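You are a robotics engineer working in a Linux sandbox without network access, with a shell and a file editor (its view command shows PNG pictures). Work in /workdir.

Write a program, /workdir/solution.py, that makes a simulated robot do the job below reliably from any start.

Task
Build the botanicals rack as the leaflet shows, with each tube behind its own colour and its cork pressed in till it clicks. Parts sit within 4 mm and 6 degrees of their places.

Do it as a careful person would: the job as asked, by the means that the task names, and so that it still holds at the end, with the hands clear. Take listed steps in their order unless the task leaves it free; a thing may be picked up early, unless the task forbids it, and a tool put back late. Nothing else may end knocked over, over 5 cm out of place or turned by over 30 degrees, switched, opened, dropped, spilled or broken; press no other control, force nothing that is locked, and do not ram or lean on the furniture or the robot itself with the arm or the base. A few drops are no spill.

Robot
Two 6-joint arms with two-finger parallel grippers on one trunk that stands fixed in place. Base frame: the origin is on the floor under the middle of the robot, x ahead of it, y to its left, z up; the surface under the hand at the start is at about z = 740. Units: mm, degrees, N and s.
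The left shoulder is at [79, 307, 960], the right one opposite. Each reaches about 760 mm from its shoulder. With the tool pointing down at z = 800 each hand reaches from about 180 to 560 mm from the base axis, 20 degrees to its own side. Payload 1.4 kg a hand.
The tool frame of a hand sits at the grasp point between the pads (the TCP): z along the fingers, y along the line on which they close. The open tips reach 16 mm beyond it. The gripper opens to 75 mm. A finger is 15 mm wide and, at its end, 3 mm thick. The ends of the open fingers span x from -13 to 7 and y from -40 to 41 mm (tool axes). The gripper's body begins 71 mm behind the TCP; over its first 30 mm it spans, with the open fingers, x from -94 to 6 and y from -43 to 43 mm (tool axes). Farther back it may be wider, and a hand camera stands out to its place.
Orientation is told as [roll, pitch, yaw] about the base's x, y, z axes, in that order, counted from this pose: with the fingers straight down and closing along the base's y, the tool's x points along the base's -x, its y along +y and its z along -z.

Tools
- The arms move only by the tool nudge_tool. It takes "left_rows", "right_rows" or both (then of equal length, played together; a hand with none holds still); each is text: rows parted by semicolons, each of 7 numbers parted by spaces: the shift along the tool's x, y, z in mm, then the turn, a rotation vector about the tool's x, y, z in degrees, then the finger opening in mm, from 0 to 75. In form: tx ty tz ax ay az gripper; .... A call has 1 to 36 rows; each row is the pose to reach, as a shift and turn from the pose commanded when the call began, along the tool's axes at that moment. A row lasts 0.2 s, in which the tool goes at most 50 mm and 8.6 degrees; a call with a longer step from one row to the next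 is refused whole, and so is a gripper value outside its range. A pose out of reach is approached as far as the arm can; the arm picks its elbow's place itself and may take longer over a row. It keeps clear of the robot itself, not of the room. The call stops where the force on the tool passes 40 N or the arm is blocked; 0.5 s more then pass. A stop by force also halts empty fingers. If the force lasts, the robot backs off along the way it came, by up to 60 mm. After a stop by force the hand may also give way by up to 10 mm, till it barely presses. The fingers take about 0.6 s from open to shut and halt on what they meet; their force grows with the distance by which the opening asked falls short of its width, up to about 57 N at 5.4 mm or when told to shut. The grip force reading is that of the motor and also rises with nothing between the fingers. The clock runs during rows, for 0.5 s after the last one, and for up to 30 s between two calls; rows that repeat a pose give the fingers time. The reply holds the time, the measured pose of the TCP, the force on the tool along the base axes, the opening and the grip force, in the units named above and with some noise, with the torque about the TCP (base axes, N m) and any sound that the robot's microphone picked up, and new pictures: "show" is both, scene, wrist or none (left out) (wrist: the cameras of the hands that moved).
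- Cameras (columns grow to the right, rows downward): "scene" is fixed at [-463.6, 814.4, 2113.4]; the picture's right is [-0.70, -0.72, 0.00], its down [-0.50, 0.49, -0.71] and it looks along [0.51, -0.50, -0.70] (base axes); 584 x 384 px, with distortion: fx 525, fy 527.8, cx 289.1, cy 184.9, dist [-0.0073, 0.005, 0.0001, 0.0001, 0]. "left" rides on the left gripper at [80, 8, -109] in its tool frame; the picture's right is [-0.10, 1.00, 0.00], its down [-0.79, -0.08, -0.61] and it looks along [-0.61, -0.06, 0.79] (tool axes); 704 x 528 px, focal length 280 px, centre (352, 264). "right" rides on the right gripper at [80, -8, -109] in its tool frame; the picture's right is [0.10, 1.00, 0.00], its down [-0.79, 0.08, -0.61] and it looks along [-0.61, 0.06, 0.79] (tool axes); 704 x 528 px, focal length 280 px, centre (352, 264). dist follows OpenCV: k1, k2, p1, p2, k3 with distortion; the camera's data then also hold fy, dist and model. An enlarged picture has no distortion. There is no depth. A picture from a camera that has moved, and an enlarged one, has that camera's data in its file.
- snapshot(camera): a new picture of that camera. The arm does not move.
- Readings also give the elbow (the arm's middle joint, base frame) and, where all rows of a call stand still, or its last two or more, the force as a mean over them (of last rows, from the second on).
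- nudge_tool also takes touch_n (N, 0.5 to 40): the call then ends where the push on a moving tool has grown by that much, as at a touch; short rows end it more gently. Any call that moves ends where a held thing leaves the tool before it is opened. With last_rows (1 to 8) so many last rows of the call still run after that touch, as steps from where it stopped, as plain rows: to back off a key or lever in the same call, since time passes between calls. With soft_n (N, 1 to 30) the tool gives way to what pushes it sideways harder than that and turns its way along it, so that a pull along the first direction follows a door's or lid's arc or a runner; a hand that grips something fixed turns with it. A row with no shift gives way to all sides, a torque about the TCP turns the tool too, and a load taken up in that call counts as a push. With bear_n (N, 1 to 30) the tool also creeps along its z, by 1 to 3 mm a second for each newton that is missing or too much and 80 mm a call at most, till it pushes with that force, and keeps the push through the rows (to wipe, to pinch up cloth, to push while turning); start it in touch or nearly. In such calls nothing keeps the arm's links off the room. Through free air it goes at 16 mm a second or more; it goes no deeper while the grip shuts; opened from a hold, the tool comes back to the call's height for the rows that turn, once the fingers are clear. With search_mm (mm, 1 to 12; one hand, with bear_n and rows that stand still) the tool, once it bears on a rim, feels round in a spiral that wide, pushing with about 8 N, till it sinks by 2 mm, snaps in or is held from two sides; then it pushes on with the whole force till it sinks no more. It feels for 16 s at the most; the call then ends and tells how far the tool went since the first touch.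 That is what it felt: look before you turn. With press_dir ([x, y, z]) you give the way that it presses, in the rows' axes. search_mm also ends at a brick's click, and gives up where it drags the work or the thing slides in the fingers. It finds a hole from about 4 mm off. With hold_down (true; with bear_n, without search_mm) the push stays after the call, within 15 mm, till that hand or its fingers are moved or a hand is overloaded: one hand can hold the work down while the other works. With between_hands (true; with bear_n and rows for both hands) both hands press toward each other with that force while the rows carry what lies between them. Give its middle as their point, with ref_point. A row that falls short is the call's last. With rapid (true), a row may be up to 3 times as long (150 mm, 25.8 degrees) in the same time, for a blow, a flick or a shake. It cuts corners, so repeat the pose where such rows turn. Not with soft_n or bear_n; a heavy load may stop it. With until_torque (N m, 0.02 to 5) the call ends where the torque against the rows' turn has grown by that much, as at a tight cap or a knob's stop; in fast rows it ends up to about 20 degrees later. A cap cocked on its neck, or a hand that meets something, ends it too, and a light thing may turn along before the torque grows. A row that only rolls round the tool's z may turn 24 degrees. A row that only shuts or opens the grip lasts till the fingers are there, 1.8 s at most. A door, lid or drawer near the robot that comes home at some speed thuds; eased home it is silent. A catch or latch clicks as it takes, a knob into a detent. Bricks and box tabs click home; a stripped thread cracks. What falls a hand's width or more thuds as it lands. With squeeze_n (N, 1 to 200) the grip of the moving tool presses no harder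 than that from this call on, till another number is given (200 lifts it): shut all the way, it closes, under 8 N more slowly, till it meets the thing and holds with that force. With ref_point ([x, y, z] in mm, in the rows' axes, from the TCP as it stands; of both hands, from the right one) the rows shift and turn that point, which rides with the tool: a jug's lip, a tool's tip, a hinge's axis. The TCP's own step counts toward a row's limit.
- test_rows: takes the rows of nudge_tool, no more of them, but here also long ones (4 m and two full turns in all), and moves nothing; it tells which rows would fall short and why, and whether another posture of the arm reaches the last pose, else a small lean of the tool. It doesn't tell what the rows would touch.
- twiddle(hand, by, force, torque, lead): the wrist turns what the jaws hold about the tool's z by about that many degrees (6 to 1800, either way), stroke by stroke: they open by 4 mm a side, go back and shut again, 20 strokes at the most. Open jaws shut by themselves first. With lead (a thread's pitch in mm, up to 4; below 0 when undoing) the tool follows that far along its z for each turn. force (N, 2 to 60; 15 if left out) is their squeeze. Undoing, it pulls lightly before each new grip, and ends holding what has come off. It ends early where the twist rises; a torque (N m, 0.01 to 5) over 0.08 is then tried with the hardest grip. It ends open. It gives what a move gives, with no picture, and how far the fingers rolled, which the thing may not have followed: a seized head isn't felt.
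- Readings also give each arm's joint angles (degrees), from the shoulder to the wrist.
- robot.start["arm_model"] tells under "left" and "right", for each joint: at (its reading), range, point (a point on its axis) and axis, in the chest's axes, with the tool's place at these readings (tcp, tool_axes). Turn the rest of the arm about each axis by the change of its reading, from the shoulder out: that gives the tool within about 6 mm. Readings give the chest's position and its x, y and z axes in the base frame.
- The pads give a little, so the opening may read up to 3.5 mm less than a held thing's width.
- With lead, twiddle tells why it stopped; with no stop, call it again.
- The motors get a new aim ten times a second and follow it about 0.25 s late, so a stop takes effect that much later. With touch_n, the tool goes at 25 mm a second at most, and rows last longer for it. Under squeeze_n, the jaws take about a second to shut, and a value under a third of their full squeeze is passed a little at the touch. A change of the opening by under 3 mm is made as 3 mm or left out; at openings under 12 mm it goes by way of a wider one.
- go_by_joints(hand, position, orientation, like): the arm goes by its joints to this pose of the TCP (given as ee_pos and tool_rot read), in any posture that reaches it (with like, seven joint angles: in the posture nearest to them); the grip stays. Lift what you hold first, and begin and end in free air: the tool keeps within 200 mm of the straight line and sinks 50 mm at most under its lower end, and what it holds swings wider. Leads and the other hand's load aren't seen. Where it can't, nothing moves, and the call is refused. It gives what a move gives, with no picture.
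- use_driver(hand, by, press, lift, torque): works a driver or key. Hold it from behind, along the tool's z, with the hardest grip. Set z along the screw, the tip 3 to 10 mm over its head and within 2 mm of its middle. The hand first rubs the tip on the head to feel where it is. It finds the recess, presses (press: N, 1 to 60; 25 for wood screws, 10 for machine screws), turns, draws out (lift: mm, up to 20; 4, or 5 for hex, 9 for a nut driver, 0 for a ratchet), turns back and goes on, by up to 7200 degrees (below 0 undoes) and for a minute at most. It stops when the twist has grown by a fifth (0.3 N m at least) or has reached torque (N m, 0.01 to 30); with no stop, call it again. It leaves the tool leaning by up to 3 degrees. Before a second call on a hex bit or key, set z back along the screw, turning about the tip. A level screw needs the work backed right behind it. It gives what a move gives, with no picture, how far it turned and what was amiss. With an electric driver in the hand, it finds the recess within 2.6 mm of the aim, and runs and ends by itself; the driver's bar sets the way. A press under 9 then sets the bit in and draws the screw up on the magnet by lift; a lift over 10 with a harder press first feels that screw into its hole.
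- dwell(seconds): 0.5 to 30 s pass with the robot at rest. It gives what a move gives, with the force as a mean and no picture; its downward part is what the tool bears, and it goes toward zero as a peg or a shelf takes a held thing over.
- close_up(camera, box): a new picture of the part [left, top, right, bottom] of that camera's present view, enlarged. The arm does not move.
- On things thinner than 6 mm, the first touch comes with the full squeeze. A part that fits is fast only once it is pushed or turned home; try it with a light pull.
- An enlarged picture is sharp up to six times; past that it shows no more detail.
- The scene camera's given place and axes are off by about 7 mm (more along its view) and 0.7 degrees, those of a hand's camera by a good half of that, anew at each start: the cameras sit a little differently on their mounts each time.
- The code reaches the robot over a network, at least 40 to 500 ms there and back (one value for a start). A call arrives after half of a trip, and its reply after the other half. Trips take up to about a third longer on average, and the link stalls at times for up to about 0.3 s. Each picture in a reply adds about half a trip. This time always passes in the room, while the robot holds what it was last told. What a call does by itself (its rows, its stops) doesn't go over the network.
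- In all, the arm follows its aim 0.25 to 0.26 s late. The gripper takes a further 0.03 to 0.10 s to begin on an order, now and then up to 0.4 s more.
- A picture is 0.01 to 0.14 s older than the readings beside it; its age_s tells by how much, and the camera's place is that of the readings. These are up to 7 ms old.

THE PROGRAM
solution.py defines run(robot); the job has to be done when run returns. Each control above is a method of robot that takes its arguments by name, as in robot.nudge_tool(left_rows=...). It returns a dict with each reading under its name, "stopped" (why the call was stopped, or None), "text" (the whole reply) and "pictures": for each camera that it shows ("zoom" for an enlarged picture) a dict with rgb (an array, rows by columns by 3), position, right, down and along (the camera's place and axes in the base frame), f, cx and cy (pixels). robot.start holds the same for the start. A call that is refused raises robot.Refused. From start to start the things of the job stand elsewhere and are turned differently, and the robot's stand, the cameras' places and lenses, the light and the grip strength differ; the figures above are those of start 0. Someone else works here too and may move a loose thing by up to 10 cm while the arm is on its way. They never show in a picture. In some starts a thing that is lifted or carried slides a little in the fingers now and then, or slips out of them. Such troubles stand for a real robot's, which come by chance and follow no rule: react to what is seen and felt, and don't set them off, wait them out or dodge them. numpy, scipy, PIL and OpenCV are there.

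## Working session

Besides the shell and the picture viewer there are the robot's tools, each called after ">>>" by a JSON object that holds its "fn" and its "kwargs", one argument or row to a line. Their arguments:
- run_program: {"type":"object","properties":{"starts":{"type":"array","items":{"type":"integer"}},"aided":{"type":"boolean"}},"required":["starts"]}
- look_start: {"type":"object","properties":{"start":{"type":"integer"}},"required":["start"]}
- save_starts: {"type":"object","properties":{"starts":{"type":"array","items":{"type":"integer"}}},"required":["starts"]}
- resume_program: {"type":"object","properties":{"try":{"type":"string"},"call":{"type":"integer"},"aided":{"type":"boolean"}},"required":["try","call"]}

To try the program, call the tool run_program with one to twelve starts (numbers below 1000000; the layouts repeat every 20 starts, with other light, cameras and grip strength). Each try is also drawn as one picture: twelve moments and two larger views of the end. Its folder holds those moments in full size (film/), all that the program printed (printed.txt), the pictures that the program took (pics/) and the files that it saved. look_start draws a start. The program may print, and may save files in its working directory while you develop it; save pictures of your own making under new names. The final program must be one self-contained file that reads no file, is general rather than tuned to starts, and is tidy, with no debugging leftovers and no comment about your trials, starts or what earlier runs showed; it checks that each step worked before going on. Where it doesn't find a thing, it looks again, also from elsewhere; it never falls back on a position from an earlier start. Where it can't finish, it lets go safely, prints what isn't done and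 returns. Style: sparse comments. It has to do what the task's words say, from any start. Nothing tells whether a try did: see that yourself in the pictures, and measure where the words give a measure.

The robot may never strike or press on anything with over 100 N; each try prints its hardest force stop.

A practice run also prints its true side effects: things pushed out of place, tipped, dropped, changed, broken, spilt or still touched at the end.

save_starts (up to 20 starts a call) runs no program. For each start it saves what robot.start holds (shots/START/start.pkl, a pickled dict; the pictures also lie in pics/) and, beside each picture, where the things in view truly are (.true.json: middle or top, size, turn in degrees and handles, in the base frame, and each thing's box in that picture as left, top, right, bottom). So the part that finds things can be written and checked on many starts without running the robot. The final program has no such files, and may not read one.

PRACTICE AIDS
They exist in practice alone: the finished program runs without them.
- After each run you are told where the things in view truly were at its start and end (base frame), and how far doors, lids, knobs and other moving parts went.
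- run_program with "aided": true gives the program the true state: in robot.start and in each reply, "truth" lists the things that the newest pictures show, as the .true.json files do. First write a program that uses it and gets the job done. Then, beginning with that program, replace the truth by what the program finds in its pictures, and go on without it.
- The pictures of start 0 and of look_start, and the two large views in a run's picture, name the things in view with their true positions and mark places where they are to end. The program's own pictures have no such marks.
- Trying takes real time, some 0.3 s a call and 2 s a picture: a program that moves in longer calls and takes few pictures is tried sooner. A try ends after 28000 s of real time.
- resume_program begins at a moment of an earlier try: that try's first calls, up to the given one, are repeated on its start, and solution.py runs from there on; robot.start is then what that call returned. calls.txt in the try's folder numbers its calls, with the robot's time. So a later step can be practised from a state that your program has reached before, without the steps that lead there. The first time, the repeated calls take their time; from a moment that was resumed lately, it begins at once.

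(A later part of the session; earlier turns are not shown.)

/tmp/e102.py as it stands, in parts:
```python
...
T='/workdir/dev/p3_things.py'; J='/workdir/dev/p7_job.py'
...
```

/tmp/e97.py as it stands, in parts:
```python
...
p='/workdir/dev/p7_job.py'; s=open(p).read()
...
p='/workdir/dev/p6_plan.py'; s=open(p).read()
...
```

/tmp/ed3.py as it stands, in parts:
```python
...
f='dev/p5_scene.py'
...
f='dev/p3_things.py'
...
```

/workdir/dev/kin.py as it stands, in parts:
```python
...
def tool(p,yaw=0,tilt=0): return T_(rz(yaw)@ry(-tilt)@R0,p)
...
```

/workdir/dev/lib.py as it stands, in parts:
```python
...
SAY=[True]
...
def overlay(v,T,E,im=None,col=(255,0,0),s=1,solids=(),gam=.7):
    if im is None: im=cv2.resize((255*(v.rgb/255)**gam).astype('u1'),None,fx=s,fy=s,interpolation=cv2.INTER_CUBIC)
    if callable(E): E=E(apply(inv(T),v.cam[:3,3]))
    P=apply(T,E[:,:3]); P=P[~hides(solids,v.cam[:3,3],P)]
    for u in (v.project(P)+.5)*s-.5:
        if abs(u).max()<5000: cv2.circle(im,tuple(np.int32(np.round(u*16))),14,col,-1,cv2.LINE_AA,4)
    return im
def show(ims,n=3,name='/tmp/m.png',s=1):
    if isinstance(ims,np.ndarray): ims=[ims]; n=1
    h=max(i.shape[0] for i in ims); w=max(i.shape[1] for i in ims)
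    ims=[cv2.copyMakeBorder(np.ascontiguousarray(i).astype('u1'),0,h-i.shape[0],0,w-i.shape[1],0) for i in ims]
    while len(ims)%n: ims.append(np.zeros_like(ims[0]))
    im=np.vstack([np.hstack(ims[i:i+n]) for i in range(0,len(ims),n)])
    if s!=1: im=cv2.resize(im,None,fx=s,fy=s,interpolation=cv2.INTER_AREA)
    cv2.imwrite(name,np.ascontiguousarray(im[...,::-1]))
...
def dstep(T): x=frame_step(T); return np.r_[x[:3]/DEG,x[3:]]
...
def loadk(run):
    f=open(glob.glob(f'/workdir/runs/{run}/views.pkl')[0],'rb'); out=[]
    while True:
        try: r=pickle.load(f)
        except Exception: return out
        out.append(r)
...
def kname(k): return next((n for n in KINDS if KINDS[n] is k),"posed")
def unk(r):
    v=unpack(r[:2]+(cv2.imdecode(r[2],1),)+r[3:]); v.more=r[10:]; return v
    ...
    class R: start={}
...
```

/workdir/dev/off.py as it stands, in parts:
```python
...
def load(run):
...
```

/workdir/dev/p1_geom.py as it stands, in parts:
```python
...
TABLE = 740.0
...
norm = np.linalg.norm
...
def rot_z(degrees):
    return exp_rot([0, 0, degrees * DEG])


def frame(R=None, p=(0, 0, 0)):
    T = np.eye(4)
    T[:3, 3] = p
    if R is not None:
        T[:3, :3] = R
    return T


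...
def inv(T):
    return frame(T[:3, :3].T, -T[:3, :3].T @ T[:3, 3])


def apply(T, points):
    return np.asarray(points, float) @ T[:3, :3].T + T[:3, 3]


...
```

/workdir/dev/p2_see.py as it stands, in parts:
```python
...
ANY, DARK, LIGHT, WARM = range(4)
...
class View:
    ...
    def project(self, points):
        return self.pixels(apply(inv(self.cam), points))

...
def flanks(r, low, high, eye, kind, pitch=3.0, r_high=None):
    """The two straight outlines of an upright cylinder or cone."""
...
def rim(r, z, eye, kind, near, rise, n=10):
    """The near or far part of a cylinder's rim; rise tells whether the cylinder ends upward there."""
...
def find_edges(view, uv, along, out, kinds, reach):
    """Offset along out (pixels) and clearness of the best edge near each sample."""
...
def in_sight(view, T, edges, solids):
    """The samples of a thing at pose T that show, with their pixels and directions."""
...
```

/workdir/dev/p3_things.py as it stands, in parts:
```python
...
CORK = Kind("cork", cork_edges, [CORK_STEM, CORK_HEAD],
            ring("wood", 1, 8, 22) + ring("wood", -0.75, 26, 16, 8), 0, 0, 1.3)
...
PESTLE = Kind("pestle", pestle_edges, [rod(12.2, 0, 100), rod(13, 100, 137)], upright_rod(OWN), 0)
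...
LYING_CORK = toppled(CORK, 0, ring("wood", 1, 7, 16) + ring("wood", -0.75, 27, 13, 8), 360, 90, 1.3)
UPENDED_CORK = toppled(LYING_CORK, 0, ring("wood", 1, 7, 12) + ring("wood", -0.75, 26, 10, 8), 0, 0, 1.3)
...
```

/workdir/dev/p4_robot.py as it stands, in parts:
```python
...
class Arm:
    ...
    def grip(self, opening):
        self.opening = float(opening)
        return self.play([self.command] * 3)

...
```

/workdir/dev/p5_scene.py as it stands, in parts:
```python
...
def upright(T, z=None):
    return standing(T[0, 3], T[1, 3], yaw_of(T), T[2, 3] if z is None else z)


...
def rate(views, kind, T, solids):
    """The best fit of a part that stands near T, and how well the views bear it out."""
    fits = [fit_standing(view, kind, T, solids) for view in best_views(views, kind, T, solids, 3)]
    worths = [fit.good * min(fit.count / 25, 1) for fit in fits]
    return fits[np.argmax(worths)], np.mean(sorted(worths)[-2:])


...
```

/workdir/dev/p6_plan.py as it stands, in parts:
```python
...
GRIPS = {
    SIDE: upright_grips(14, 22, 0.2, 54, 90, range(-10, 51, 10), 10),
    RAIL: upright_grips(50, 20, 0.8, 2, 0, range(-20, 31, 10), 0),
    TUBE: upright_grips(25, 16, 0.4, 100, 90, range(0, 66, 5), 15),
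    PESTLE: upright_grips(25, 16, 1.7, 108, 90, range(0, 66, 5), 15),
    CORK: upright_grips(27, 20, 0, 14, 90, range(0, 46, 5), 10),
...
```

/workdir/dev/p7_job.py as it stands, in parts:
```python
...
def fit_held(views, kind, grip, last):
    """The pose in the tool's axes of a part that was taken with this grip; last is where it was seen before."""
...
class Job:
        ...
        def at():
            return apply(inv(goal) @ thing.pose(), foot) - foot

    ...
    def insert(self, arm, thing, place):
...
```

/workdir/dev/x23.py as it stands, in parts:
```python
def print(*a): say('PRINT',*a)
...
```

```bash
cd /workdir; cat > /tmp/t126.py <<'EOF'
import sys; sys.path.insert(0,'/workdir/dev')
from lib import *
H=pickle.load(open('/tmp/held_pestle.pkl','rb')); ims=[]; res={}
for run,i,r in H:
    v=unk(r); grip=GRIPS[PESTLE][0].at(v.more[3]); f=fit_held([v],PESTLE,grip,inv(grip.tool)); v.cam=v.mount
    eye=apply(inv(f.T),v.cam[:3,3]); e,uv,al,out=in_sight(v,f.T,flanks(12.2,0,137,eye,ANY,1),())
    s=v.f/norm(eye-e[:,:3],axis=1); off,cl=find_edges(v,uv,al,out,e[:,9],1.2*s.mean())
    for z,o,c in zip(e[:,2],off/s,cl):
        if c>.3: res.setdefault(int(z//8),[]).append(o+12.2)
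    if (run[:3],run[-3:],i) in (('043','162',154),('042','169',108),('043','183',106)):
        for E in (np.zeros((0,10)),PESTLE.edges):
            im=overlay(v,f.T,E,s=1.6); c=v.project(apply(f.T,np.array([[0,0,70.]])))[0]*1.6
            ims.append(cv2.getRectSubPix(im,(220,844),(float(c[0]),422.)))
print({8*k+4:round(float(np.median(x)),2) for k,x in sorted(res.items())}); show(ims,6)
EOF
python3 /tmp/t126.py; grep -n "pestle" shots/0/pics/000_right.true.json | head -2; python3 -c "
import json
for t in json.load(open('/workdir/shots/0/pics/000_right.true.json'))['things']:
    if t['name']=='pestle': print(t)"
```

```text
{4: 12.41, 12: 12.6, 20: 12.58, 28: 12.58, 36: 12.52, 44: 12.42, 52: 12.33, 60: 12.25, 68: 12.19, 76: 12.15, 84: 12.08, 92: 12.0, 100: 11.97}
1:{"time_s": 0.0, "things": [{"name": "slate rack base", "centre": [469.0, -28.0, 752.0], "size": [320.0, 100.0, 24.0], "yaw": -102.0, "tilt": 0, "foot_top_z": [740.0, 764.0], "box": [602, 255, 704, 337]}, {"name": "rack side", "centre": [399.0, 212.0, 786.0], "size": [14.0, 50.0, 92.0], "yaw": -101.0, "tilt": 0, "foot_top_z": [740.0, 832.0]}, {"name": "rack side", "centre": [338.0, 322.0, 786.0], "size": [14.0, 50.0, 92.0], "yaw": -100.0, "tilt": 0, "foot_top_z": [740.0, 832.0]}, {"name": "holed rail", "centre": [324.0, -119.0, 746.0], "size": [320.0, 50.0, 12.0], "yaw": 94.0, "tilt": 0, "foot_top_z": [740.0, 752.0], "box": [598, 198, 704, 240]}, {"name": "juniper tube", "centre": [536.0, -380.0, 807.0], "size": [25.0, 25.0, 125.0], "yaw": -111.0, "tilt": 0, "foot_top_z": [745.0, 870.0]}, {"name": "coriander tube", "centre": [499.0, -307.0, 807.0], "size": [25.0, 25.0, 125.0], "yaw": -111.0, "tilt": 0, "foot_top_z": [745.0, 870.0], "box": [526, 312, 579, 381]}, {"name": "pink pepper tube", "centre": [516.0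, -431.0, 807.0], "size": [25.0, 25.0, 125.0], "yaw": -111.0, "tilt": 0, "foot_top_z": [745.0, 870.0]}, {"name": "lemon peel tube", "centre": [460.0, -410.0, 807.0], "size": [25.0, 25.0, 125.0], "yaw": -111.0, "tilt": 0, "foot_top_z": [745.0, 870.0], "box": [471, 288, 496, 315]}, {"name": "cardamom tube", "centre": [479.0, -359.0, 807.0], "size": [25.0, 25.0, 125.0], "yaw": -111.0, "tilt": 0, "foot_top_z": [745.0, 870.0], "box": [498, 300, 546, 366]}, {"name": "pestle", "centre": [555.0, -328.0, 813.0], "size": [26.0, 25.0, 137.0], "yaw": -111.0, "tilt": 0, "foot_top_z": [745.0, 882.0], "box": [519, 376, 542, 405]}, {"name": "cork", "centre": [337.0, 188.0, 753.0], "size": [27.0, 26.0, 26.0], "yaw": -62.0, "tilt": 0, "foot_top_z": [740.0, 766.0]}, {"name": "cork", "centre": [569.0, 173.0, 753.0], "size": [27.0, 26.0, 26.0], "yaw": 175.0, "tilt": 0, "foot_top_z": [740.0, 766.0]}, {"name": "cork", "centre": [431.0, 274.0, 753.0], "size": [27.0, 26.0, 26.0], "yaw": -100.0, "tilt": 0, "foot_top_z": [740.0, 766.0]}, {"name": "cork", "centre": [485.0, 176.0, 753.0], "size": [27.0, 26.0, 26.0], "yaw": -85.0, "tilt": 0, "foot_top_z": [740.0, 766.0]}, {"name": "cork", "centre": [508.0, 226.0, 753.0], "size": [27.0, 26.0, 26.0], "yaw": -76.0, "tilt": 0, "foot_top_z": [740.0, 766.0]}, {"name": "curing dish", "centre": [372.0, -785.0, 758.0], "size": [184.0, 118.0, 36.0], "yaw": -90.0, "tilt": 0, "foot_top_z": [740.0, 776.0], "box": [117, 160, 288, 259]}]}
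{'name': 'pestle', 'centre': [555.0, -328.0, 813.0], 'size': [26.0, 25.0, 137.0], 'yaw': -111.0, 'tilt': 0, 'foot_top_z': [745.0, 882.0], 'box': [519, 376, 542, 405]}
```

View /tmp/m.png

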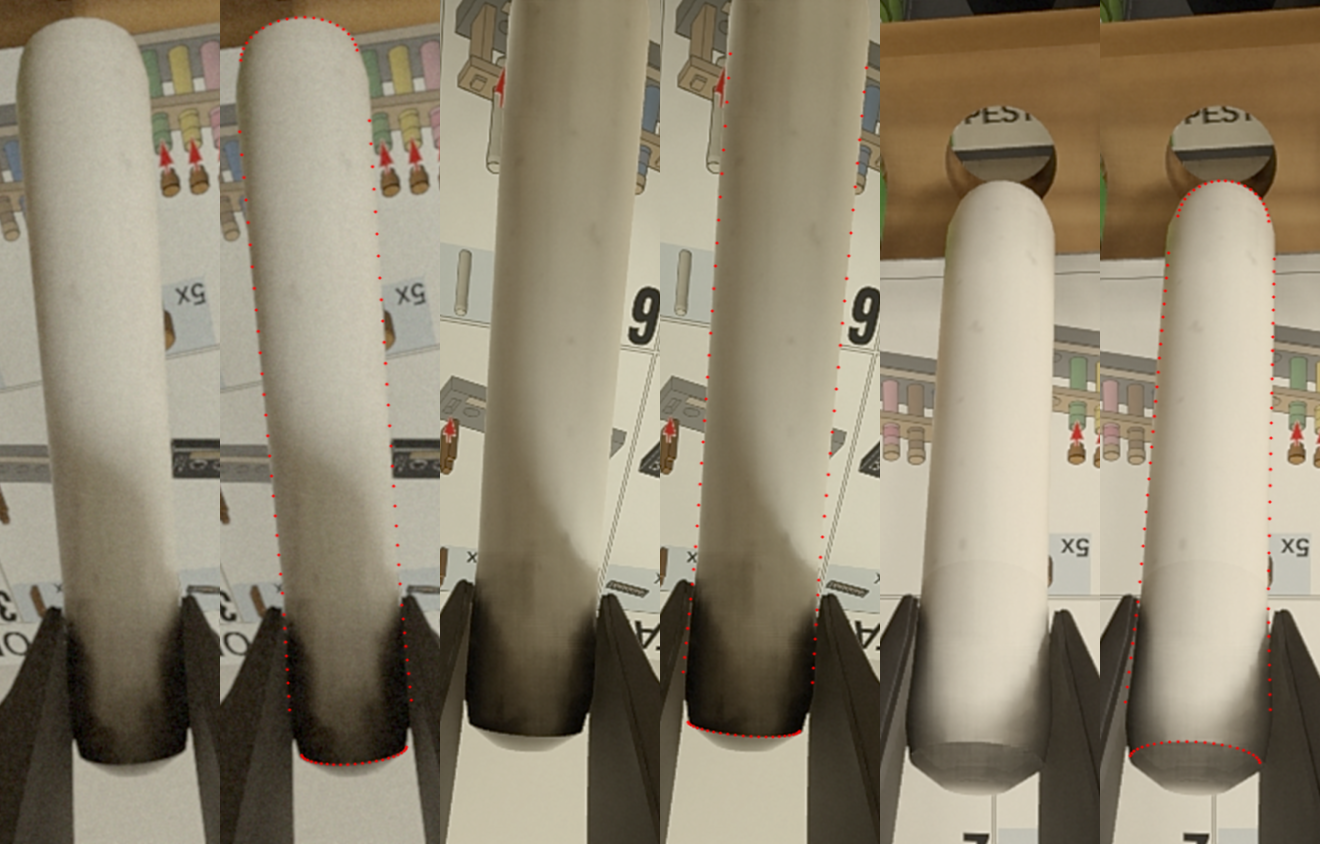

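```bash
cd /workdir; cat > /tmp/t127.py <<'EOF'
import sys; sys.path.insert(0,'/workdir/dev')
from lib import *
H=pickle.load(open('/tmp/held_pestle.pkl','rb'))[::2]
for a,b,c,rb in ((12.2,12.2,13,10.8),(12.55,11.9,12.8,10.8),(12.5,11.75,12.7,10.3),(12.5,11.8,12.8,9.8)):
    def E(eye):
        edges = [flanks(a, 12, 100, eye, ANY, 4,b), flanks(b, 100, 124, eye, ANY, r_high=c), rim(rb, 0, eye, ANY, True, -1, 22), rim(11.3, 132, eye, ANY, True, 1, 24)]
        if eye[2] - 132 > 0.5 * norm(eye[:2]): edges.append(rim(11.3, 132, eye, ANY, False, 1, 14))
        return np.vstack(edges)
    PESTLE.edges=E; R=[]
    for run,i,r in H:
        v=unk(r); grip=GRIPS[PESTLE][0].at(v.more[3]); f=fit_held([v],PESTLE,grip,inv(grip.tool)); R.append(np.r_[f.good,dstep(grip.tool@f.T)[[0,4,5]]])
    print(a,b,c,rb,np.mean(R,0),np.std(R,0))
EOF
python3 /tmp/t127.py; cat /tmp/t100.py
```

```text
12.2 12.2 13 10.8 [ 0.82 -0.35 -1.22  0.59] [0.06 0.61 1.09 1.14]
12.55 11.9 12.8 10.8 [ 0.88 -0.45 -1.59  0.61] [0.07 1.16 2.08 1.16]
12.5 11.75 12.7 10.3 [ 0.85 -0.38 -1.97  0.83] [0.08 0.62 1.02 1.27]
12.5 11.8 12.8 9.8 [ 0.84 -0.64 -2.25  0.59] [0.07 0.65 1.09 1.16]
import sys; sys.path.insert(0,'/workdir/dev')
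from lib import *
import time
SAY[0]=False
for d in sorted(glob.glob('/workdir/runs/040*/views.pkl'))[int(sys.argv[1])::2]:
    run=d.split('/')[-2]; K=loadk(run)[:12]
    if len(K)<12: continue
    job=offline(d.replace('views.pkl','ck0.pkl')); V=[unk(k) for k in K]; job.surveys=1; t=time.time()
    job.base=Thing(BASE,upright(max((search_base(v) for v in V[2:6]),key=lambda f:f.good*f.count).T,TABLE)); job.things.append(job.base)
    job.locate(V); print(run,len(job.things),job.named('leaflet').pose()[:2,3],round(time.time()-t))
```

```bash
cd /workdir; sed -i "s#runs/040\*#runs/04[23]*#" /tmp/t100.py; sed -i "s#print(run,len(job.things).*#print(run,len(job.things),len(job.all(CORK)),[round(refind(V,job.things,c)[1],2) for c in job.all(CORK)],round(time.time()-t))#" /tmp/t100.py; (OMP_NUM_THREADS=1 python3 /tmp/t100.py 0 >/tmp/o1 2>&1 & OMP_NUM_THREADS=1 python3 /tmp/t100.py 1 >/tmp/o2 2>&1; wait); cat /tmp/o1 /tmp/o2 | sed 's/np.float64//g'; cat dev/p5_scene.py
```

```text
042_start158 18 5 [(0.97), (0.94), (0.91), (0.95), (0.92)] 6
042_start163 18 5 [(0.95), (0.96), (0.99), (0.93), (0.83)] 4
042_start165 18 5 [(0.95), (0.96), (0.96), (0.96), (0.93)] 3
042_start167 18 5 [(0.97), (0.95), (0.96), (0.96), (0.89)] 4
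042_start169 18 5 [(0.98), (0.94), (0.96), (0.95), (0.93)] 4
043_start162 18 5 [(0.99), (0.96), (0.97), (0.98), (0.95)] 4
043_start173 18 5 [(0.96), (0.98), (0.96), (0.91), (0.95)] 4
043_start175 18 5 [(0.96), (0.97), (0.92), (0.97), (0.88)] 4
043_start178 18 5 [(0.96), (0.95), (0.96), (0.89), (0.94)] 4
043_start183 18 5 [(0.99), (0.98), (0.97), (0.9), (0.87)] 3
042_start162 18 5 [(0.98), (0.95), (0.96), (0.96), (0.96)] 6
042_start164 18 5 [(0.93), (0.98), (0.95), (0.94), (0.93)] 4
042_start166 18 5 [(0.94), (0.95), (0.95), (0.96), (0.98)] 4
042_start168 18 5 [(0.97), (0.95), (0.92), (0.89), (0.96)] 3
042_start171 18 5 [(0.96), (0.99), (0.97), (0.94), (0.91)] 4
043_start170 18 5 [(0.93), (0.94), (0.93), (0.9), (0.96)] 4
043_start174 18 5 [(0.94), (0.96), (0.92), (0.85), (0.95)] 4
043_start177 18 5 [(0.96), (0.95), (0.91), (0.94), (0.95)] 4
043_start179 18 5 [(0.98), (0.94), (0.94), (0.94), (0.96)] 4
043_start192 18 5 [(0.97), (0.96), (0.93), (0.96), (0.92)] 5


# ------------------------------------------------------ where everything is

class Thing:
    """A part, on the table or riding with its holder (another part or an arm)."""

    def __init__(self, kind, T, name=None, holder=None):
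        self.kind, self.name = kind, name or kind.name
        self.put(T, holder)
        self.place = None

    def put(self, T, holder=None):
        self.holder = holder
        self.local = T if holder is None else inv(holder.pose()) @ T

    def pose(self):
        return self.local if self.holder is None else self.holder.pose() @ self.local


def solids_of(things, *but):
    return [(T, *solid) for thing in things if thing not in but
            for T in [thing.pose()] for solid in thing.kind.solids]


def family(things, thing):
    """A thing and all that rides on it."""
    return [thing] + [part for other in things if other.holder is thing for part in family(things, other)]


def joined(parts):
    """The first part's kind, with the edges of all the parts."""
    kind = copy.copy(parts[0].kind)
    members = [(part.kind, inv(parts[0].pose()) @ part.pose()) for part in parts]

    def edges_of(eye):
        rows = []
        for member, T in members:
            edges = moved(T, member.edges(apply(inv(T), eye)))
            others = [(U, *solid) for other, U in members if U is not T for solid in other.solids]
            rows.append(edges[~hides(others, eye, edges[:, :3])])
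        return np.vstack(rows)

    kind.edges = edges_of
    return kind


def gap(solids, points, most=30.0):
    """The least distance between points and solids, below 0 where they overlap."""
    near, far = points.min(0), points.max(0)
    for T, low, high, is_round in solids:
        middle = T[:3, :3] @ np.add(low, high) / 2 + T[:3, 3]
        half = abs(T[:3, :3]) @ np.subtract(high, low) / 2 + max(most, 0)
        if (middle + half < near).any() or (middle - half > far).any():
            continue
        X = (points - T[:3, 3]) @ T[:3, :3]
        d = np.maximum(low - X, X - high)
        if is_round:
            d = np.c_[np.hypot(X[:, 0], X[:, 1]) - high[0], d[:, 2]]
        most = min(most, (norm(np.maximum(d, 0), axis=1) + np.minimum(d.max(1), 0)).min())
    return most


def wireframe(corners, pitch):
    return np.vstack([np.linspace(a, b, int(norm(b - a) / pitch) + 2)
                      for a, b in itertools.combinations(np.array(corners, float), 2)])


def cloud_of(kind):
    """Points spread over a part."""
    pieces = []
    for low, high, is_round in kind.solids:
        if is_round:
            pieces += [arc(0, 0, z, high[0], 0, n=8)[:, :3] for z in np.linspace(low[2], high[2], 7)]
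        else:
            pieces.append(wireframe(box_corners(*zip(low, high)), 12))
    return np.vstack(pieces)


def upright(T, z=None):
    return standing(T[0, 3], T[1, 3], yaw_of(T), T[2, 3] if z is None else z)


def at_rest(T):
    """Sets a pose level on the table, unless it clearly is not."""
    return upright(T, TABLE) if lean_of(T) <= 3 and T[2, 3] < TABLE + 9 else T


def best_views(views, kind, T, solids, count):
    def worth(view):
        edges = in_sight(view, T, kind.edges(apply(inv(T), view.cam[:3, 3])), solids)[0]
        return len(edges) / norm(view.cam[:3, 3] - T[:3, 3])
    return sorted(views, key=worth, reverse=True)[:count]


def rate(views, kind, T, solids):
    """The best fit of a part that stands near T, and how well the views bear it out."""
    fits = [fit_standing(view, kind, T, solids) for view in best_views(views, kind, T, solids, 3)]
    worths = [fit.good * min(fit.count / 25, 1) for fit in fits]
    return fits[np.argmax(worths)], np.mean(sorted(worths)[-2:])


def refind(views, things, thing):
    """Rates a standing part where it was; a large one, whose holes repeat, also against places near by."""
    parts = family(things, thing)
    kind, T, solids = joined(parts), thing.pose(), solids_of(things, *parts)
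    rated, starts = [rate(views, kind, T, solids)], []
    if thing.kind in (BASE, RAIL, BLOCK):
        starts.append(snap(best_views(views, kind, T, solids, 2), T, kind.edges, PUSHES, solids, 4))
    if thing.kind in (BASE, RAIL):
        starts += [rated[0][0].T @ shift(x) for x in range(-105, 106, 21) if x]
    rated += [rate(views, kind, start, solids) for start in starts]
    say('  refind', thing.name, *[f'{w:.2f}' for f, w in rated])  #D
    return max(rated, key=lambda pair: pair[1] + 0.04 * (pair is rated[0]))


def rate_propped(views, kind, T, solids):
    """Rates a part near T that leans or lies on something else."""
    views, fits, length = best_views(views, kind, T, solids, 3), [], np.ptp(kind.corners[:, 0])
    rolls = range(-40, 41, 20) if kind in (FLAT_SIDE, EDGEWISE_SIDE, RAIL) else [0]
    pitches = np.degrees(np.arctan(np.arange(-40, 41, 20) / length)) if length > 50 else [0]
    leans = [shift(*-apply(lean, kind.corners.mean(0))[:2], -apply(lean, kind.corners)[:, 2].min()) @ lean
             for lean in step_grid(rolls, pitches, [0], [0], [0], [0])]
    for lean in leans + [shift(z=12), shift(z=BASE_TOP)]:
        start = snap(views, T @ lean, kind.edges, inv(lean) @ AROUND @ lean, solids, 4)
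        prior = spread([10 if len(rolls) > 1 else 0.5, 10 if len(pitches) > 1 else 0.5, 10], 10)
        fits.append(fit_pose(views, start, kind.edges, prior, (7, 5, 3, 3), solids))
    return rate(views, kind, max(fits, key=lambda fit: fit.good).T, solids)


def without(view, solids):
    """A view in which the solids count little, and as bare table."""
    view, mask = copy.copy(view), np.zeros(view.free.shape, np.uint8)
    for T, low, high, _ in solids:
        X = apply(inv(view.cam) @ T, wireframe(box_corners(*zip(np.subtract(low, 2), np.add(high, 2))), 40))
        if (X[:, 2] > 20).any():
            cv2.fillConvexPoly(mask, cv2.convexHull(np.int32(view.pixels(X[X[:, 2] > 20]))), 1)
    view.table = view.table_tone()
    view.tones = np.where(mask[..., None], view.table, view.tones)
    view.free = view.free * np.float32(1 - 0.85 * mask)
    return view


def has_room(kind, T, things, depth):
    """Whether a part at T reaches less than depth into the things; the leaflet's place is known too roughly for that."""
    cloud = apply(T, cloud_of(kind))
    return all(gap(solids_of([thing]), cloud.mean(0)[None] if LEAFLET in (kind, thing.kind) else cloud) > -depth
               for thing in things)


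def is_borne(kind, T, solids):
    """Whether a part at T is level on the table or has something to lean on."""
    return at_rest(T) is not T or gap(solids, apply(T, cloud_of(kind))) < 8


def find(views, kind, name, count, known, lost):
    """Up to count parts of a kind, clear of the known things, the surest first; lost ones may lie anyhow."""
    solids, ranked, found = solids_of(known), [], []
    bare = [without(view, solids) for view in views] if lost else views
    for kind in [kind] + [fallen for fallen in FALLEN if lost and fallen.name == kind.name]:
        probes = [(name if colour is OWN else colour, *more) for colour, *more in kind.probes]
        spots = search(bare, probes, *kind.area, 4, kind.yaws, count + 8 + len(known) // 2, kind.apart)
        spots = [(score, T) for score, T in spots if score > 0.25 and has_room(kind, T, known, 9)]
        turns = range(0, 360, 45 if kind is LYING_CORK else 180 if kind in FALLEN and kind.period else 360)
        for index, (score, T) in enumerate(spots[:count + 2]):
            rated = [rate(views, kind, T @ frame(rot_z(turn)), solids) for turn in turns]
            if lost and index < count and max(worth for _, worth in rated) < 0.85:
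                propped = [rate_propped(views, kind, T @ frame(rot_z(turn)), solids) for turn in turns]
                rated += [(fit, worth) for fit, worth in propped if is_borne(kind, fit.T, solids)]
            fit, worth = max(rated, key=lambda pair: pair[1] - 0.08 * (rated.index(pair) >= len(turns)))
            if score + worth > kind.sure and worth > kind.least:
                ranked.append((worth + score * (0.3 if lost else 1), Thing(kind, at_rest(fit.T), name)))
            say('  find', name, kname(kind), float(score), worth, fit.T[:3, 3], yaw_of(fit.T), lean_of(fit.T))  #D
    for _, thing in sorted(ranked, key=lambda pair: -pair[0]):
        if len(found) < count and has_room(thing.kind, thing.pose(), known + found, 4):
            found.append(thing)
    return found


def colour_scores(views, T, solids):
    """How well the band of a tube standing at T fits each label's colour."""
    total, votes = np.zeros(len(LABELS)), 1e-3
    for view in views:
        eye = apply(inv(T), view.cam[:3, 3])
        a, b = facing(12.8, eye)
        points = apply(T, np.vstack([arc(0, 0, z, 12.8, 0, a + 0.5, b - 0.5, 6)[:, :3] for z in (97, 101, 105)]))
        uv = view.project(points)
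        weight = sample(view.free, uv) * ~hides(solids, view.cam[:3, 3], points) * (view.f / norm(eye)) ** 2
        weight *= apply(inv(view.cam), points)[:, 2] > 20
        total += [weight @ view.colour(name, uv) for name in LABELS]
        votes += weight.sum()
    return total / votes


def find_tubes(views, block, things):
    """The tubes and the pestle that are not among the things, by their colours in the block."""
    wanted = [name for name in LABELS if all(thing.name != name for thing in things)]
    solids = solids_of(things, block)
    free = [Thing(TUBE, block.pose() @ shift(*place), holder=block) for place in BLOCK_PLACES]
    free = [spot for spot in free if gap(solids, apply(spot.pose(), [[0, 0, 60]])) > 0]
    if not wanted or not free:
        return []
    kinds = [PESTLE if name == "white" else TUBE for name in wanted]
    scores = np.array([colour_scores(views, spot.pose(), solids + solids_of(free, spot)) for spot in free])
    scores, least = scores[:, [LABELS.index(name) for name in wanted]], -0.7
    if len(wanted) < len(LABELS):
        empty = {kind: [rate(views, kind, spot.pose(), solids_of(things))[1] < 0.55 for spot in free]
                 for kind in set(kinds)}
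        scores, least = np.where(np.transpose([empty[kind] for kind in kinds]), -1, scores), -0.3
    say('  tubes', wanted, scores)  #D
    return [Thing(kinds[j], free[i].pose(), wanted[j], block)
            for i, j in zip(*linear_sum_assignment(-scores)) if scores[i, j] > least]
```

```bash
cd /workdir; grep -l "RIGHT cork" runs/*/log.txt; cat > /tmp/t128.py <<'EOF'
import sys; sys.path.insert(0,'/workdir/dev')
from lib import *
import subprocess
SAY[0]=False
for f in subprocess.getoutput('grep -l "RIGHT cork" /workdir/runs/*/log.txt').split():
    run=f.split('/')[-2]
    for i,r in enumerate(loadk(run)):
        if r[0]=='stand' and r[10] in('f2','f3'):
            v=unk(r); T=upright(r[11],TABLE)
            print(run,i,r[10],{kname(k):round(float(max(rate([v],k,T@frame(rot_z(t)),[])[1] for t in range(0,360,45 if k is LYING_CORK else 360))),2) for k in (CORK,LYING_CORK,UPENDED_CORK)})
EOF
python3 /tmp/t128.py
```

```text
runs/036_start146/log.txt
036_start146 149 f3 {'cork': 0.37, 'f2': 0.46, 'f3': 0.87}
036_start146 163 f3 {'cork': 0.7, 'f2': 0.49, 'f3': 0.59}
036_start146 177 f3 {'cork': 0.33, 'f2': 0.5, 'f3': 0.84}
036_start146 180 f2 {'cork': 0.5, 'f2': 0.84, 'f3': 0.41}
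036_start146 181 f2 {'cork': 0.37, 'f2': 0.73, 'f3': 0.52}
```

```bash
cd /workdir; cat > dev/final.sh <<'EOF'
#!/bin/bash
cd /workdir; cat dev/p[1-9]_*.py | grep -v '#D$' > solution.py; python3 -m py_compile solution.py && wc -l solution.py
EOF
chmod +x dev/final.sh; dev/final.sh; awk 'length>120 {print FILENAME": "FNR": "length}' solution.py | wc -l; cat > /tmp/unused.py <<'EOF'
import ast,re,builtins
s=open('/workdir/solution.py').read(); t=ast.parse(s)
loads=set(n.id for n in ast.walk(t) if isinstance(n,ast.Name) and isinstance(n.ctx,ast.Load))|set(n.attr for n in ast.walk(t) if isinstance(n,ast.Attribute) and isinstance(n.ctx,ast.Load))
defs=set(n.name for n in ast.walk(t) if isinstance(n,(ast.FunctionDef,ast.ClassDef)))|set(n.id for n in ast.walk(t) if isinstance(n,ast.Name) and isinstance(n.ctx,ast.Store))|set(n.attr for n in ast.walk(t) if isinstance(n,ast.Attribute) and isinstance(n.ctx,ast.Store))|set(a.asname or a.name for n in ast.walk(t) if isinstance(n,(ast.Import,ast.ImportFrom)) for a in n.names)
args=set(a.arg for a in ast.walk(t) if isinstance(a,ast.arg))
print('unused',defs-loads)
print('undefined',set(n.id for n in ast.walk(t) if isinstance(n,ast.Name) and isinstance(n.ctx,ast.Load))-defs-args-set(dir(builtins)))
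for f in ast.walk(t):
    if isinstance(f,ast.FunctionDef):
        L=set(n.id for n in ast.walk(f) if isinstance(n,ast.Name) and isinstance(n.ctx,ast.Load)); S=set(n.id for n in ast.walk(f) if isinstance(n,ast.Name) and isinstance(n.ctx,ast.Store))|set(a.arg for a in f.args.args)
        if S-L-{'_','self'}: print(f.name,S-L-{'_','self'})
EOF
python3 /tmp/unused.py; cat dev/p1_geom.py; sed -n '1,/^def line/p' dev/p2_see.py
```

```text
2178 solution.py
12
unused {'_', '__init__', 'on_level', 'run'}
undefined {'trouble', 'refusal'}
search {'score'}
leaflet_edges {'eye'}
draw_out {'worth'}
finish {'attempt'}
"""Builds the botanicals rack: sides, rail, tubes, corks, pestle."""
import copy
import functools
import itertools
import re

import cv2
import numpy as np
from scipy.optimize import linear_sum_assignment
from scipy.spatial.transform import Rotation

TABLE = 740.0
HANDS = ("left", "right")
SIGN = {"left": 1, "right": -1}
UP = np.array([0.0, 0.0, 1.0])
DOWNWARD = np.diag([-1.0, 1.0, -1.0])
DEG = np.pi / 180
norm = np.linalg.norm


# ---------------------------------------------------------------- geometry

def cross(a, b):
    return np.array([a[1] * b[2] - a[2] * b[1], a[2] * b[0] - a[0] * b[2], a[0] * b[1] - a[1] * b[0]])


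def exp_rot(v):
    return cv2.Rodrigues(np.asarray(v, float).reshape(3, 1))[0]


def log_rot(R):
    return Rotation.from_matrix(R).as_rotvec()


def rot_y(degrees):
    return exp_rot([0, degrees * DEG, 0])


def rot_z(degrees):
    return exp_rot([0, 0, degrees * DEG])


def frame(R=None, p=(0, 0, 0)):
    T = np.eye(4)
    T[:3, 3] = p
    if R is not None:
        T[:3, :3] = R
    return T


def shift(x=0.0, y=0.0, z=0.0):
    return frame(None, (x, y, z))


def inv(T):
    return frame(T[:3, :3].T, -T[:3, :3].T @ T[:3, 3])


def apply(T, points):
    return np.asarray(points, float) @ T[:3, :3].T + T[:3, 3]


def step_frame(x):
    return frame(exp_rot(x[:3]), x[3:6])


def frame_step(T):
    return np.r_[log_rot(T[:3, :3]), T[:3, 3]]


def adjoint(T):
    """Carries a small step (turn, shift) from T's own axes to its parent's."""
    R, A = T[:3, :3], np.zeros((6, 6))
    A[:3, :3] = A[3:, 3:] = R
    A[3:, :3] = np.cross(T[:3, 3], R.T).T
    return A


def standing(x, y, yaw, z=TABLE):
    return frame(rot_z(yaw), (x, y, z))


def yaw_of(T):
    return np.degrees(np.arctan2(T[1, 0], T[0, 0]))


def lean_of(T):
    return np.degrees(np.arccos(np.clip(T[2, 2], -1, 1)))


def wrap(angle, period=360):
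    return (angle + period / 2) % period - period / 2


def unit(v):
    return v / (norm(v, axis=-1, keepdims=True) + 1e-12)


def capped(v, most):
    return v * most / max(norm(v), most)


def tool_pose(p, yaw=0.0, tilt=0.0):
    """Fingers down, leaning by tilt so that they point along the heading yaw."""
    return frame(rot_z(yaw) @ rot_y(-tilt) @ DOWNWARD, p)


def between(A, B, t):
    turn = log_rot(A[:3, :3].T @ B[:3, :3])
    return frame(A[:3, :3] @ exp_rot(turn * t), A[:3, 3] + t * (B[:3, 3] - A[:3, 3]))


def orthonormal(M):
    u, _, vt = np.linalg.svd(M)
    return u @ vt


def spread(turn, move):
    """Information matrix of a pose known to so many degrees and millimetres."""
    return np.diag(1 / np.r_[np.ones(3) * turn * DEG, np.ones(3) * move] ** 2)


def angle_about(axis, u, v):
    u, v = u - axis * (axis @ u), v - axis * (axis @ v)
    return np.arctan2(axis @ cross(u, v), u @ v)


def screw(point, axis, turn):
    R = exp_rot(axis * turn)
    return frame(R, point - R @ point)


class Chain:
    """Kinematics of one arm, from the robot's own arm model."""
    JOINTS = [0, 1, 3, 4, 5, 6]

    def __init__(self, start, hand):
        model = start["arm_model"][hand]
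        chest = frame(np.array(start["chest axes"]).T, start["chest position"])
        self.at = np.array(model["at"])[self.JOINTS]
        self.range = np.array(model["range"])[self.JOINTS]
        self.points = P = apply(chest, np.array(model["point"])[self.JOINTS])
        self.axes = A = unit(np.array(model["axis"])[self.JOINTS] @ chest[:3, :3].T)
        self.home = frame(orthonormal(chest[:3, :3] @ np.array(model["tool_axes"]).T),
                          apply(chest, model["tcp"]))
        self.wrist = P[5] + A[5] * (A[5] @ (P[4] - P[5]))

    def forward(self, q):
        """The tool's pose, and each joint's point and axis."""
        T, points, axes = np.eye(4), [], []
        for point, axis, turn in zip(self.points, self.axes, (q - self.at) * DEG):
            points.append(apply(T, point))
            axes.append(T[:3, :3] @ axis)
            T = T @ screw(point, axis, turn)
        return T @ self.home, np.array(points), np.array(axes)

    def solve(self, T):
        """Joint angles for a pose; out of reach, those of the stretched arm."""
        P, A, M = self.points, self.axes, T @ inv(self.home)
        swing = angle_about(A[0], self.wrist - P[0], apply(M, self.wrist) - P[0])
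        M = screw(P[0], A[0], -swing) @ M
        pitch = angle_about(A[1], A[5], M[:3, :3] @ A[5])
        R = exp_rot(A[1] * pitch)
        upper, fore = P[2] - P[1], P[3] - P[2]
        span = apply(M, self.wrist) - R @ (self.wrist - P[3]) - P[1]
        cos = (span @ span - upper @ upper - fore @ fore) / (2 * norm(upper) * norm(fore))
        bent = angle_about(A[1], upper, fore)
        elbow = np.sign(bent) * np.arccos(np.clip(cos, -1, 1)) - bent
        shoulder = angle_about(A[1], upper + exp_rot(A[1] * elbow) @ fore, span)
        R = R.T @ M[:3, :3]
        lean = angle_about(A[4], A[5], R @ A[5])
        roll = angle_about(A[5], A[4], exp_rot(-A[4] * lean) @ R @ A[4])
        turns = [swing, shoulder, elbow, pitch - shoulder - elbow, lean, roll]
        q = self.at + np.degrees(turns)
        q[[3, 5]] = wrap(q[[3, 5]])
        return q

    def room(self, q):
        """Degrees left to the nearest limit, keeping off the stretched elbow and the folded wrist."""
        return (np.minimum(q - self.range[:, 0], self.range[:, 1] - q) - [0, 0, 28, 0, 25, 0]).min()


# ------------------------------------------------- pictures and edge fitting
# An edge sample is a row: point, direction, outward direction, kind of contrast.

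ANY, DARK, LIGHT, WARM = range(4)
COLOURS = {
    "slate": lambda v, r, g: (-0.4 - v, 0.1 - r - g, r + 0.35, g + 0.45),
    "wood": lambda v, r, g: (2 * r + 0.3 * np.clip(v, -1.2, 0) - 0.225, g - 0.02, (1.05 - g) / 2),
    "vivid": lambda v, r, g: (np.hypot(r, 0.7 * g) - 0.28,),
    "odd": lambda v, r, g: (np.maximum(np.hypot(r, 0.7 * g) - 0.22, -0.7 - v),),
    "blue": lambda v, r, g: (-0.38 - g, -0.05 - r),
    "brown": lambda v, r, g: (r - 0.08, g - 0.3, 0.95 - g),
    "pink": lambda v, r, g: (r - 0.2, -0.05 - g),
    "yellow": lambda v, r, g: (g - 0.85, r + 0.2, 0.25 - r),
    "green": lambda v, r, g: (-0.22 - r, g - 0.15),
    "white": lambda v, r, g: (v + 0.7, -0.06 - r - g, r + 0.3, g + 0.35),
}


class View:
    """A hand camera's picture; cam is the best guess of where it was taken."""

    def __init__(self, picture, hand, q, tool, width):
        rgb = picture["rgb"].astype(np.float32)
        self.rgb = picture["rgb"]  #D
        self.f = picture["f"]
        self.centre = np.array([picture["cx"], picture["cy"]]) - 0.5
        self.size = np.array(rgb.shape[1::-1])
        self.hand, self.q, self.tool, self.width = hand, q, tool, width
        self.cam = self.mount = self.free = self.table = None
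        self.grey = rgb @ np.float32([0.35, 0.5, 0.15])
        soft = np.log(cv2.GaussianBlur(rgb, (0, 0), 0.9) + 4)
        self.tones = soft @ np.float32([[0.35, 1, 0], [0.5, -1, 1], [0.15, 0, -1]])
        self.warm = self.tones[..., 1] + self.tones[..., 2]

    def pixels(self, X):
        return X[..., :2] / np.maximum(X[..., 2:], 1) * self.f + self.centre

    def project(self, points):
        return self.pixels(apply(inv(self.cam), points))

    def on_level(self, uv, z):
        ray = self.cam[:3, :3] @ np.r_[(np.asarray(uv) - self.centre) / self.f, 1]
        return self.cam[:3, 3] + ray * (z - self.cam[2, 3]) / min(ray[2], -1e-3)

    def set_mount(self, mount):
        """Also marks the pixels that the gripper hides."""
        self.mount = mount
        hidden = np.zeros(self.grey.shape, np.uint8)
        for part in gripper_parts(self.width, SIGN[self.hand]):
            uv = np.clip(self.pixels(apply(inv(mount), part)), -9000, 9000)
            cv2.fillConvexPoly(hidden, cv2.convexHull(np.int32(uv.round())), 1)
        grow = 2 * int(self.f / 200) + 3
        self.free = 1 - cv2.dilate(hidden, np.ones((grow, grow), np.uint8)).astype(np.float32)

    def table_tone(self):
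        """Brightness, red over green and green over blue (logarithms) of the bare table."""
        uv, seen = self.level(TABLE, np.array([230.0, -420.0]), (55, 140), 6)
        tones = sample(self.tones, uv)[seen > 0.9]
        if len(tones) < 60:
            tones = self.tones.reshape(-1, 3)[::50]
        low, high = np.percentile(tones[:, 0], [45, 85])
        return np.median(tones[(tones[:, 0] >= low) & (tones[:, 0] <= high)], 0)

    def colour(self, name, uv):
        """How well these pixels fit a colour, from -1 to 1, judged against the table."""
        if self.table is None:
            self.table = self.table_tone()
        tones = np.moveaxis(sample(self.tones, uv) - self.table, -1, 0)
        return np.clip(10 * np.min(COLOURS[name](*tones), axis=0), -1, 1)

    def level(self, z, corner, shape, step):
        """Pixels of a level grid at height z, and where that grid is in sight."""
        grid = np.moveaxis(np.indices(shape), 0, -1) * step + corner
        X = apply(inv(self.cam), np.dstack([grid, np.full(shape, z)]))
        uv = self.pixels(X)
        return uv, sample(self.free, uv) * (X[..., 2] > 20)


def sample(image, uv):
    if not uv.size:
        return np.zeros(uv.shape[:-1] + image.shape[2:])
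    flat = np.clip(uv, -9999, 9999).astype(np.float32)
    flat = flat.reshape(-1, flat.shape[-2] if flat.ndim > 2 else 1, 2)
    out = cv2.remap(image, flat[..., 0], flat[..., 1], cv2.INTER_LINEAR)
    return out.reshape(uv.shape[:-1] + image.shape[2:])


def box_corners(xs, ys, zs):
    return np.array(list(itertools.product(xs, ys, zs)), float)


def gripper_parts(width, sign):
    """Convex pieces of the gripper in the tool's axes."""
    tip = [[6, 0, 16], [-5, 0, 16], [6, 3.3, 13], [6, 7.5, -12], [6, 0, -12], [-29, 0, -12]]
    root = [[6, 7.5, -12], [6, 0, -12], [-29, 0, -12], [-62, 0, -48], [6, 24, -50],
            [6, 25, -66], [6, 0, -66], [-62, 25, -66]]
    parts = [(np.array(piece) + [0, width / 2, 0]) * [1, side, 1]
             for side in (-1, 1) for piece in (tip, root)]
    parts.append(box_corners((4, -90), (sign * (width / 2 - 40), sign * (width / 2 + 25)), (-58, -72)))
    parts.append(box_corners((-4, -90), (-44, 44), (-62, -100)))
    return parts


def line(a, b, out, kind, pitch=4.0, margin=1.5):
```

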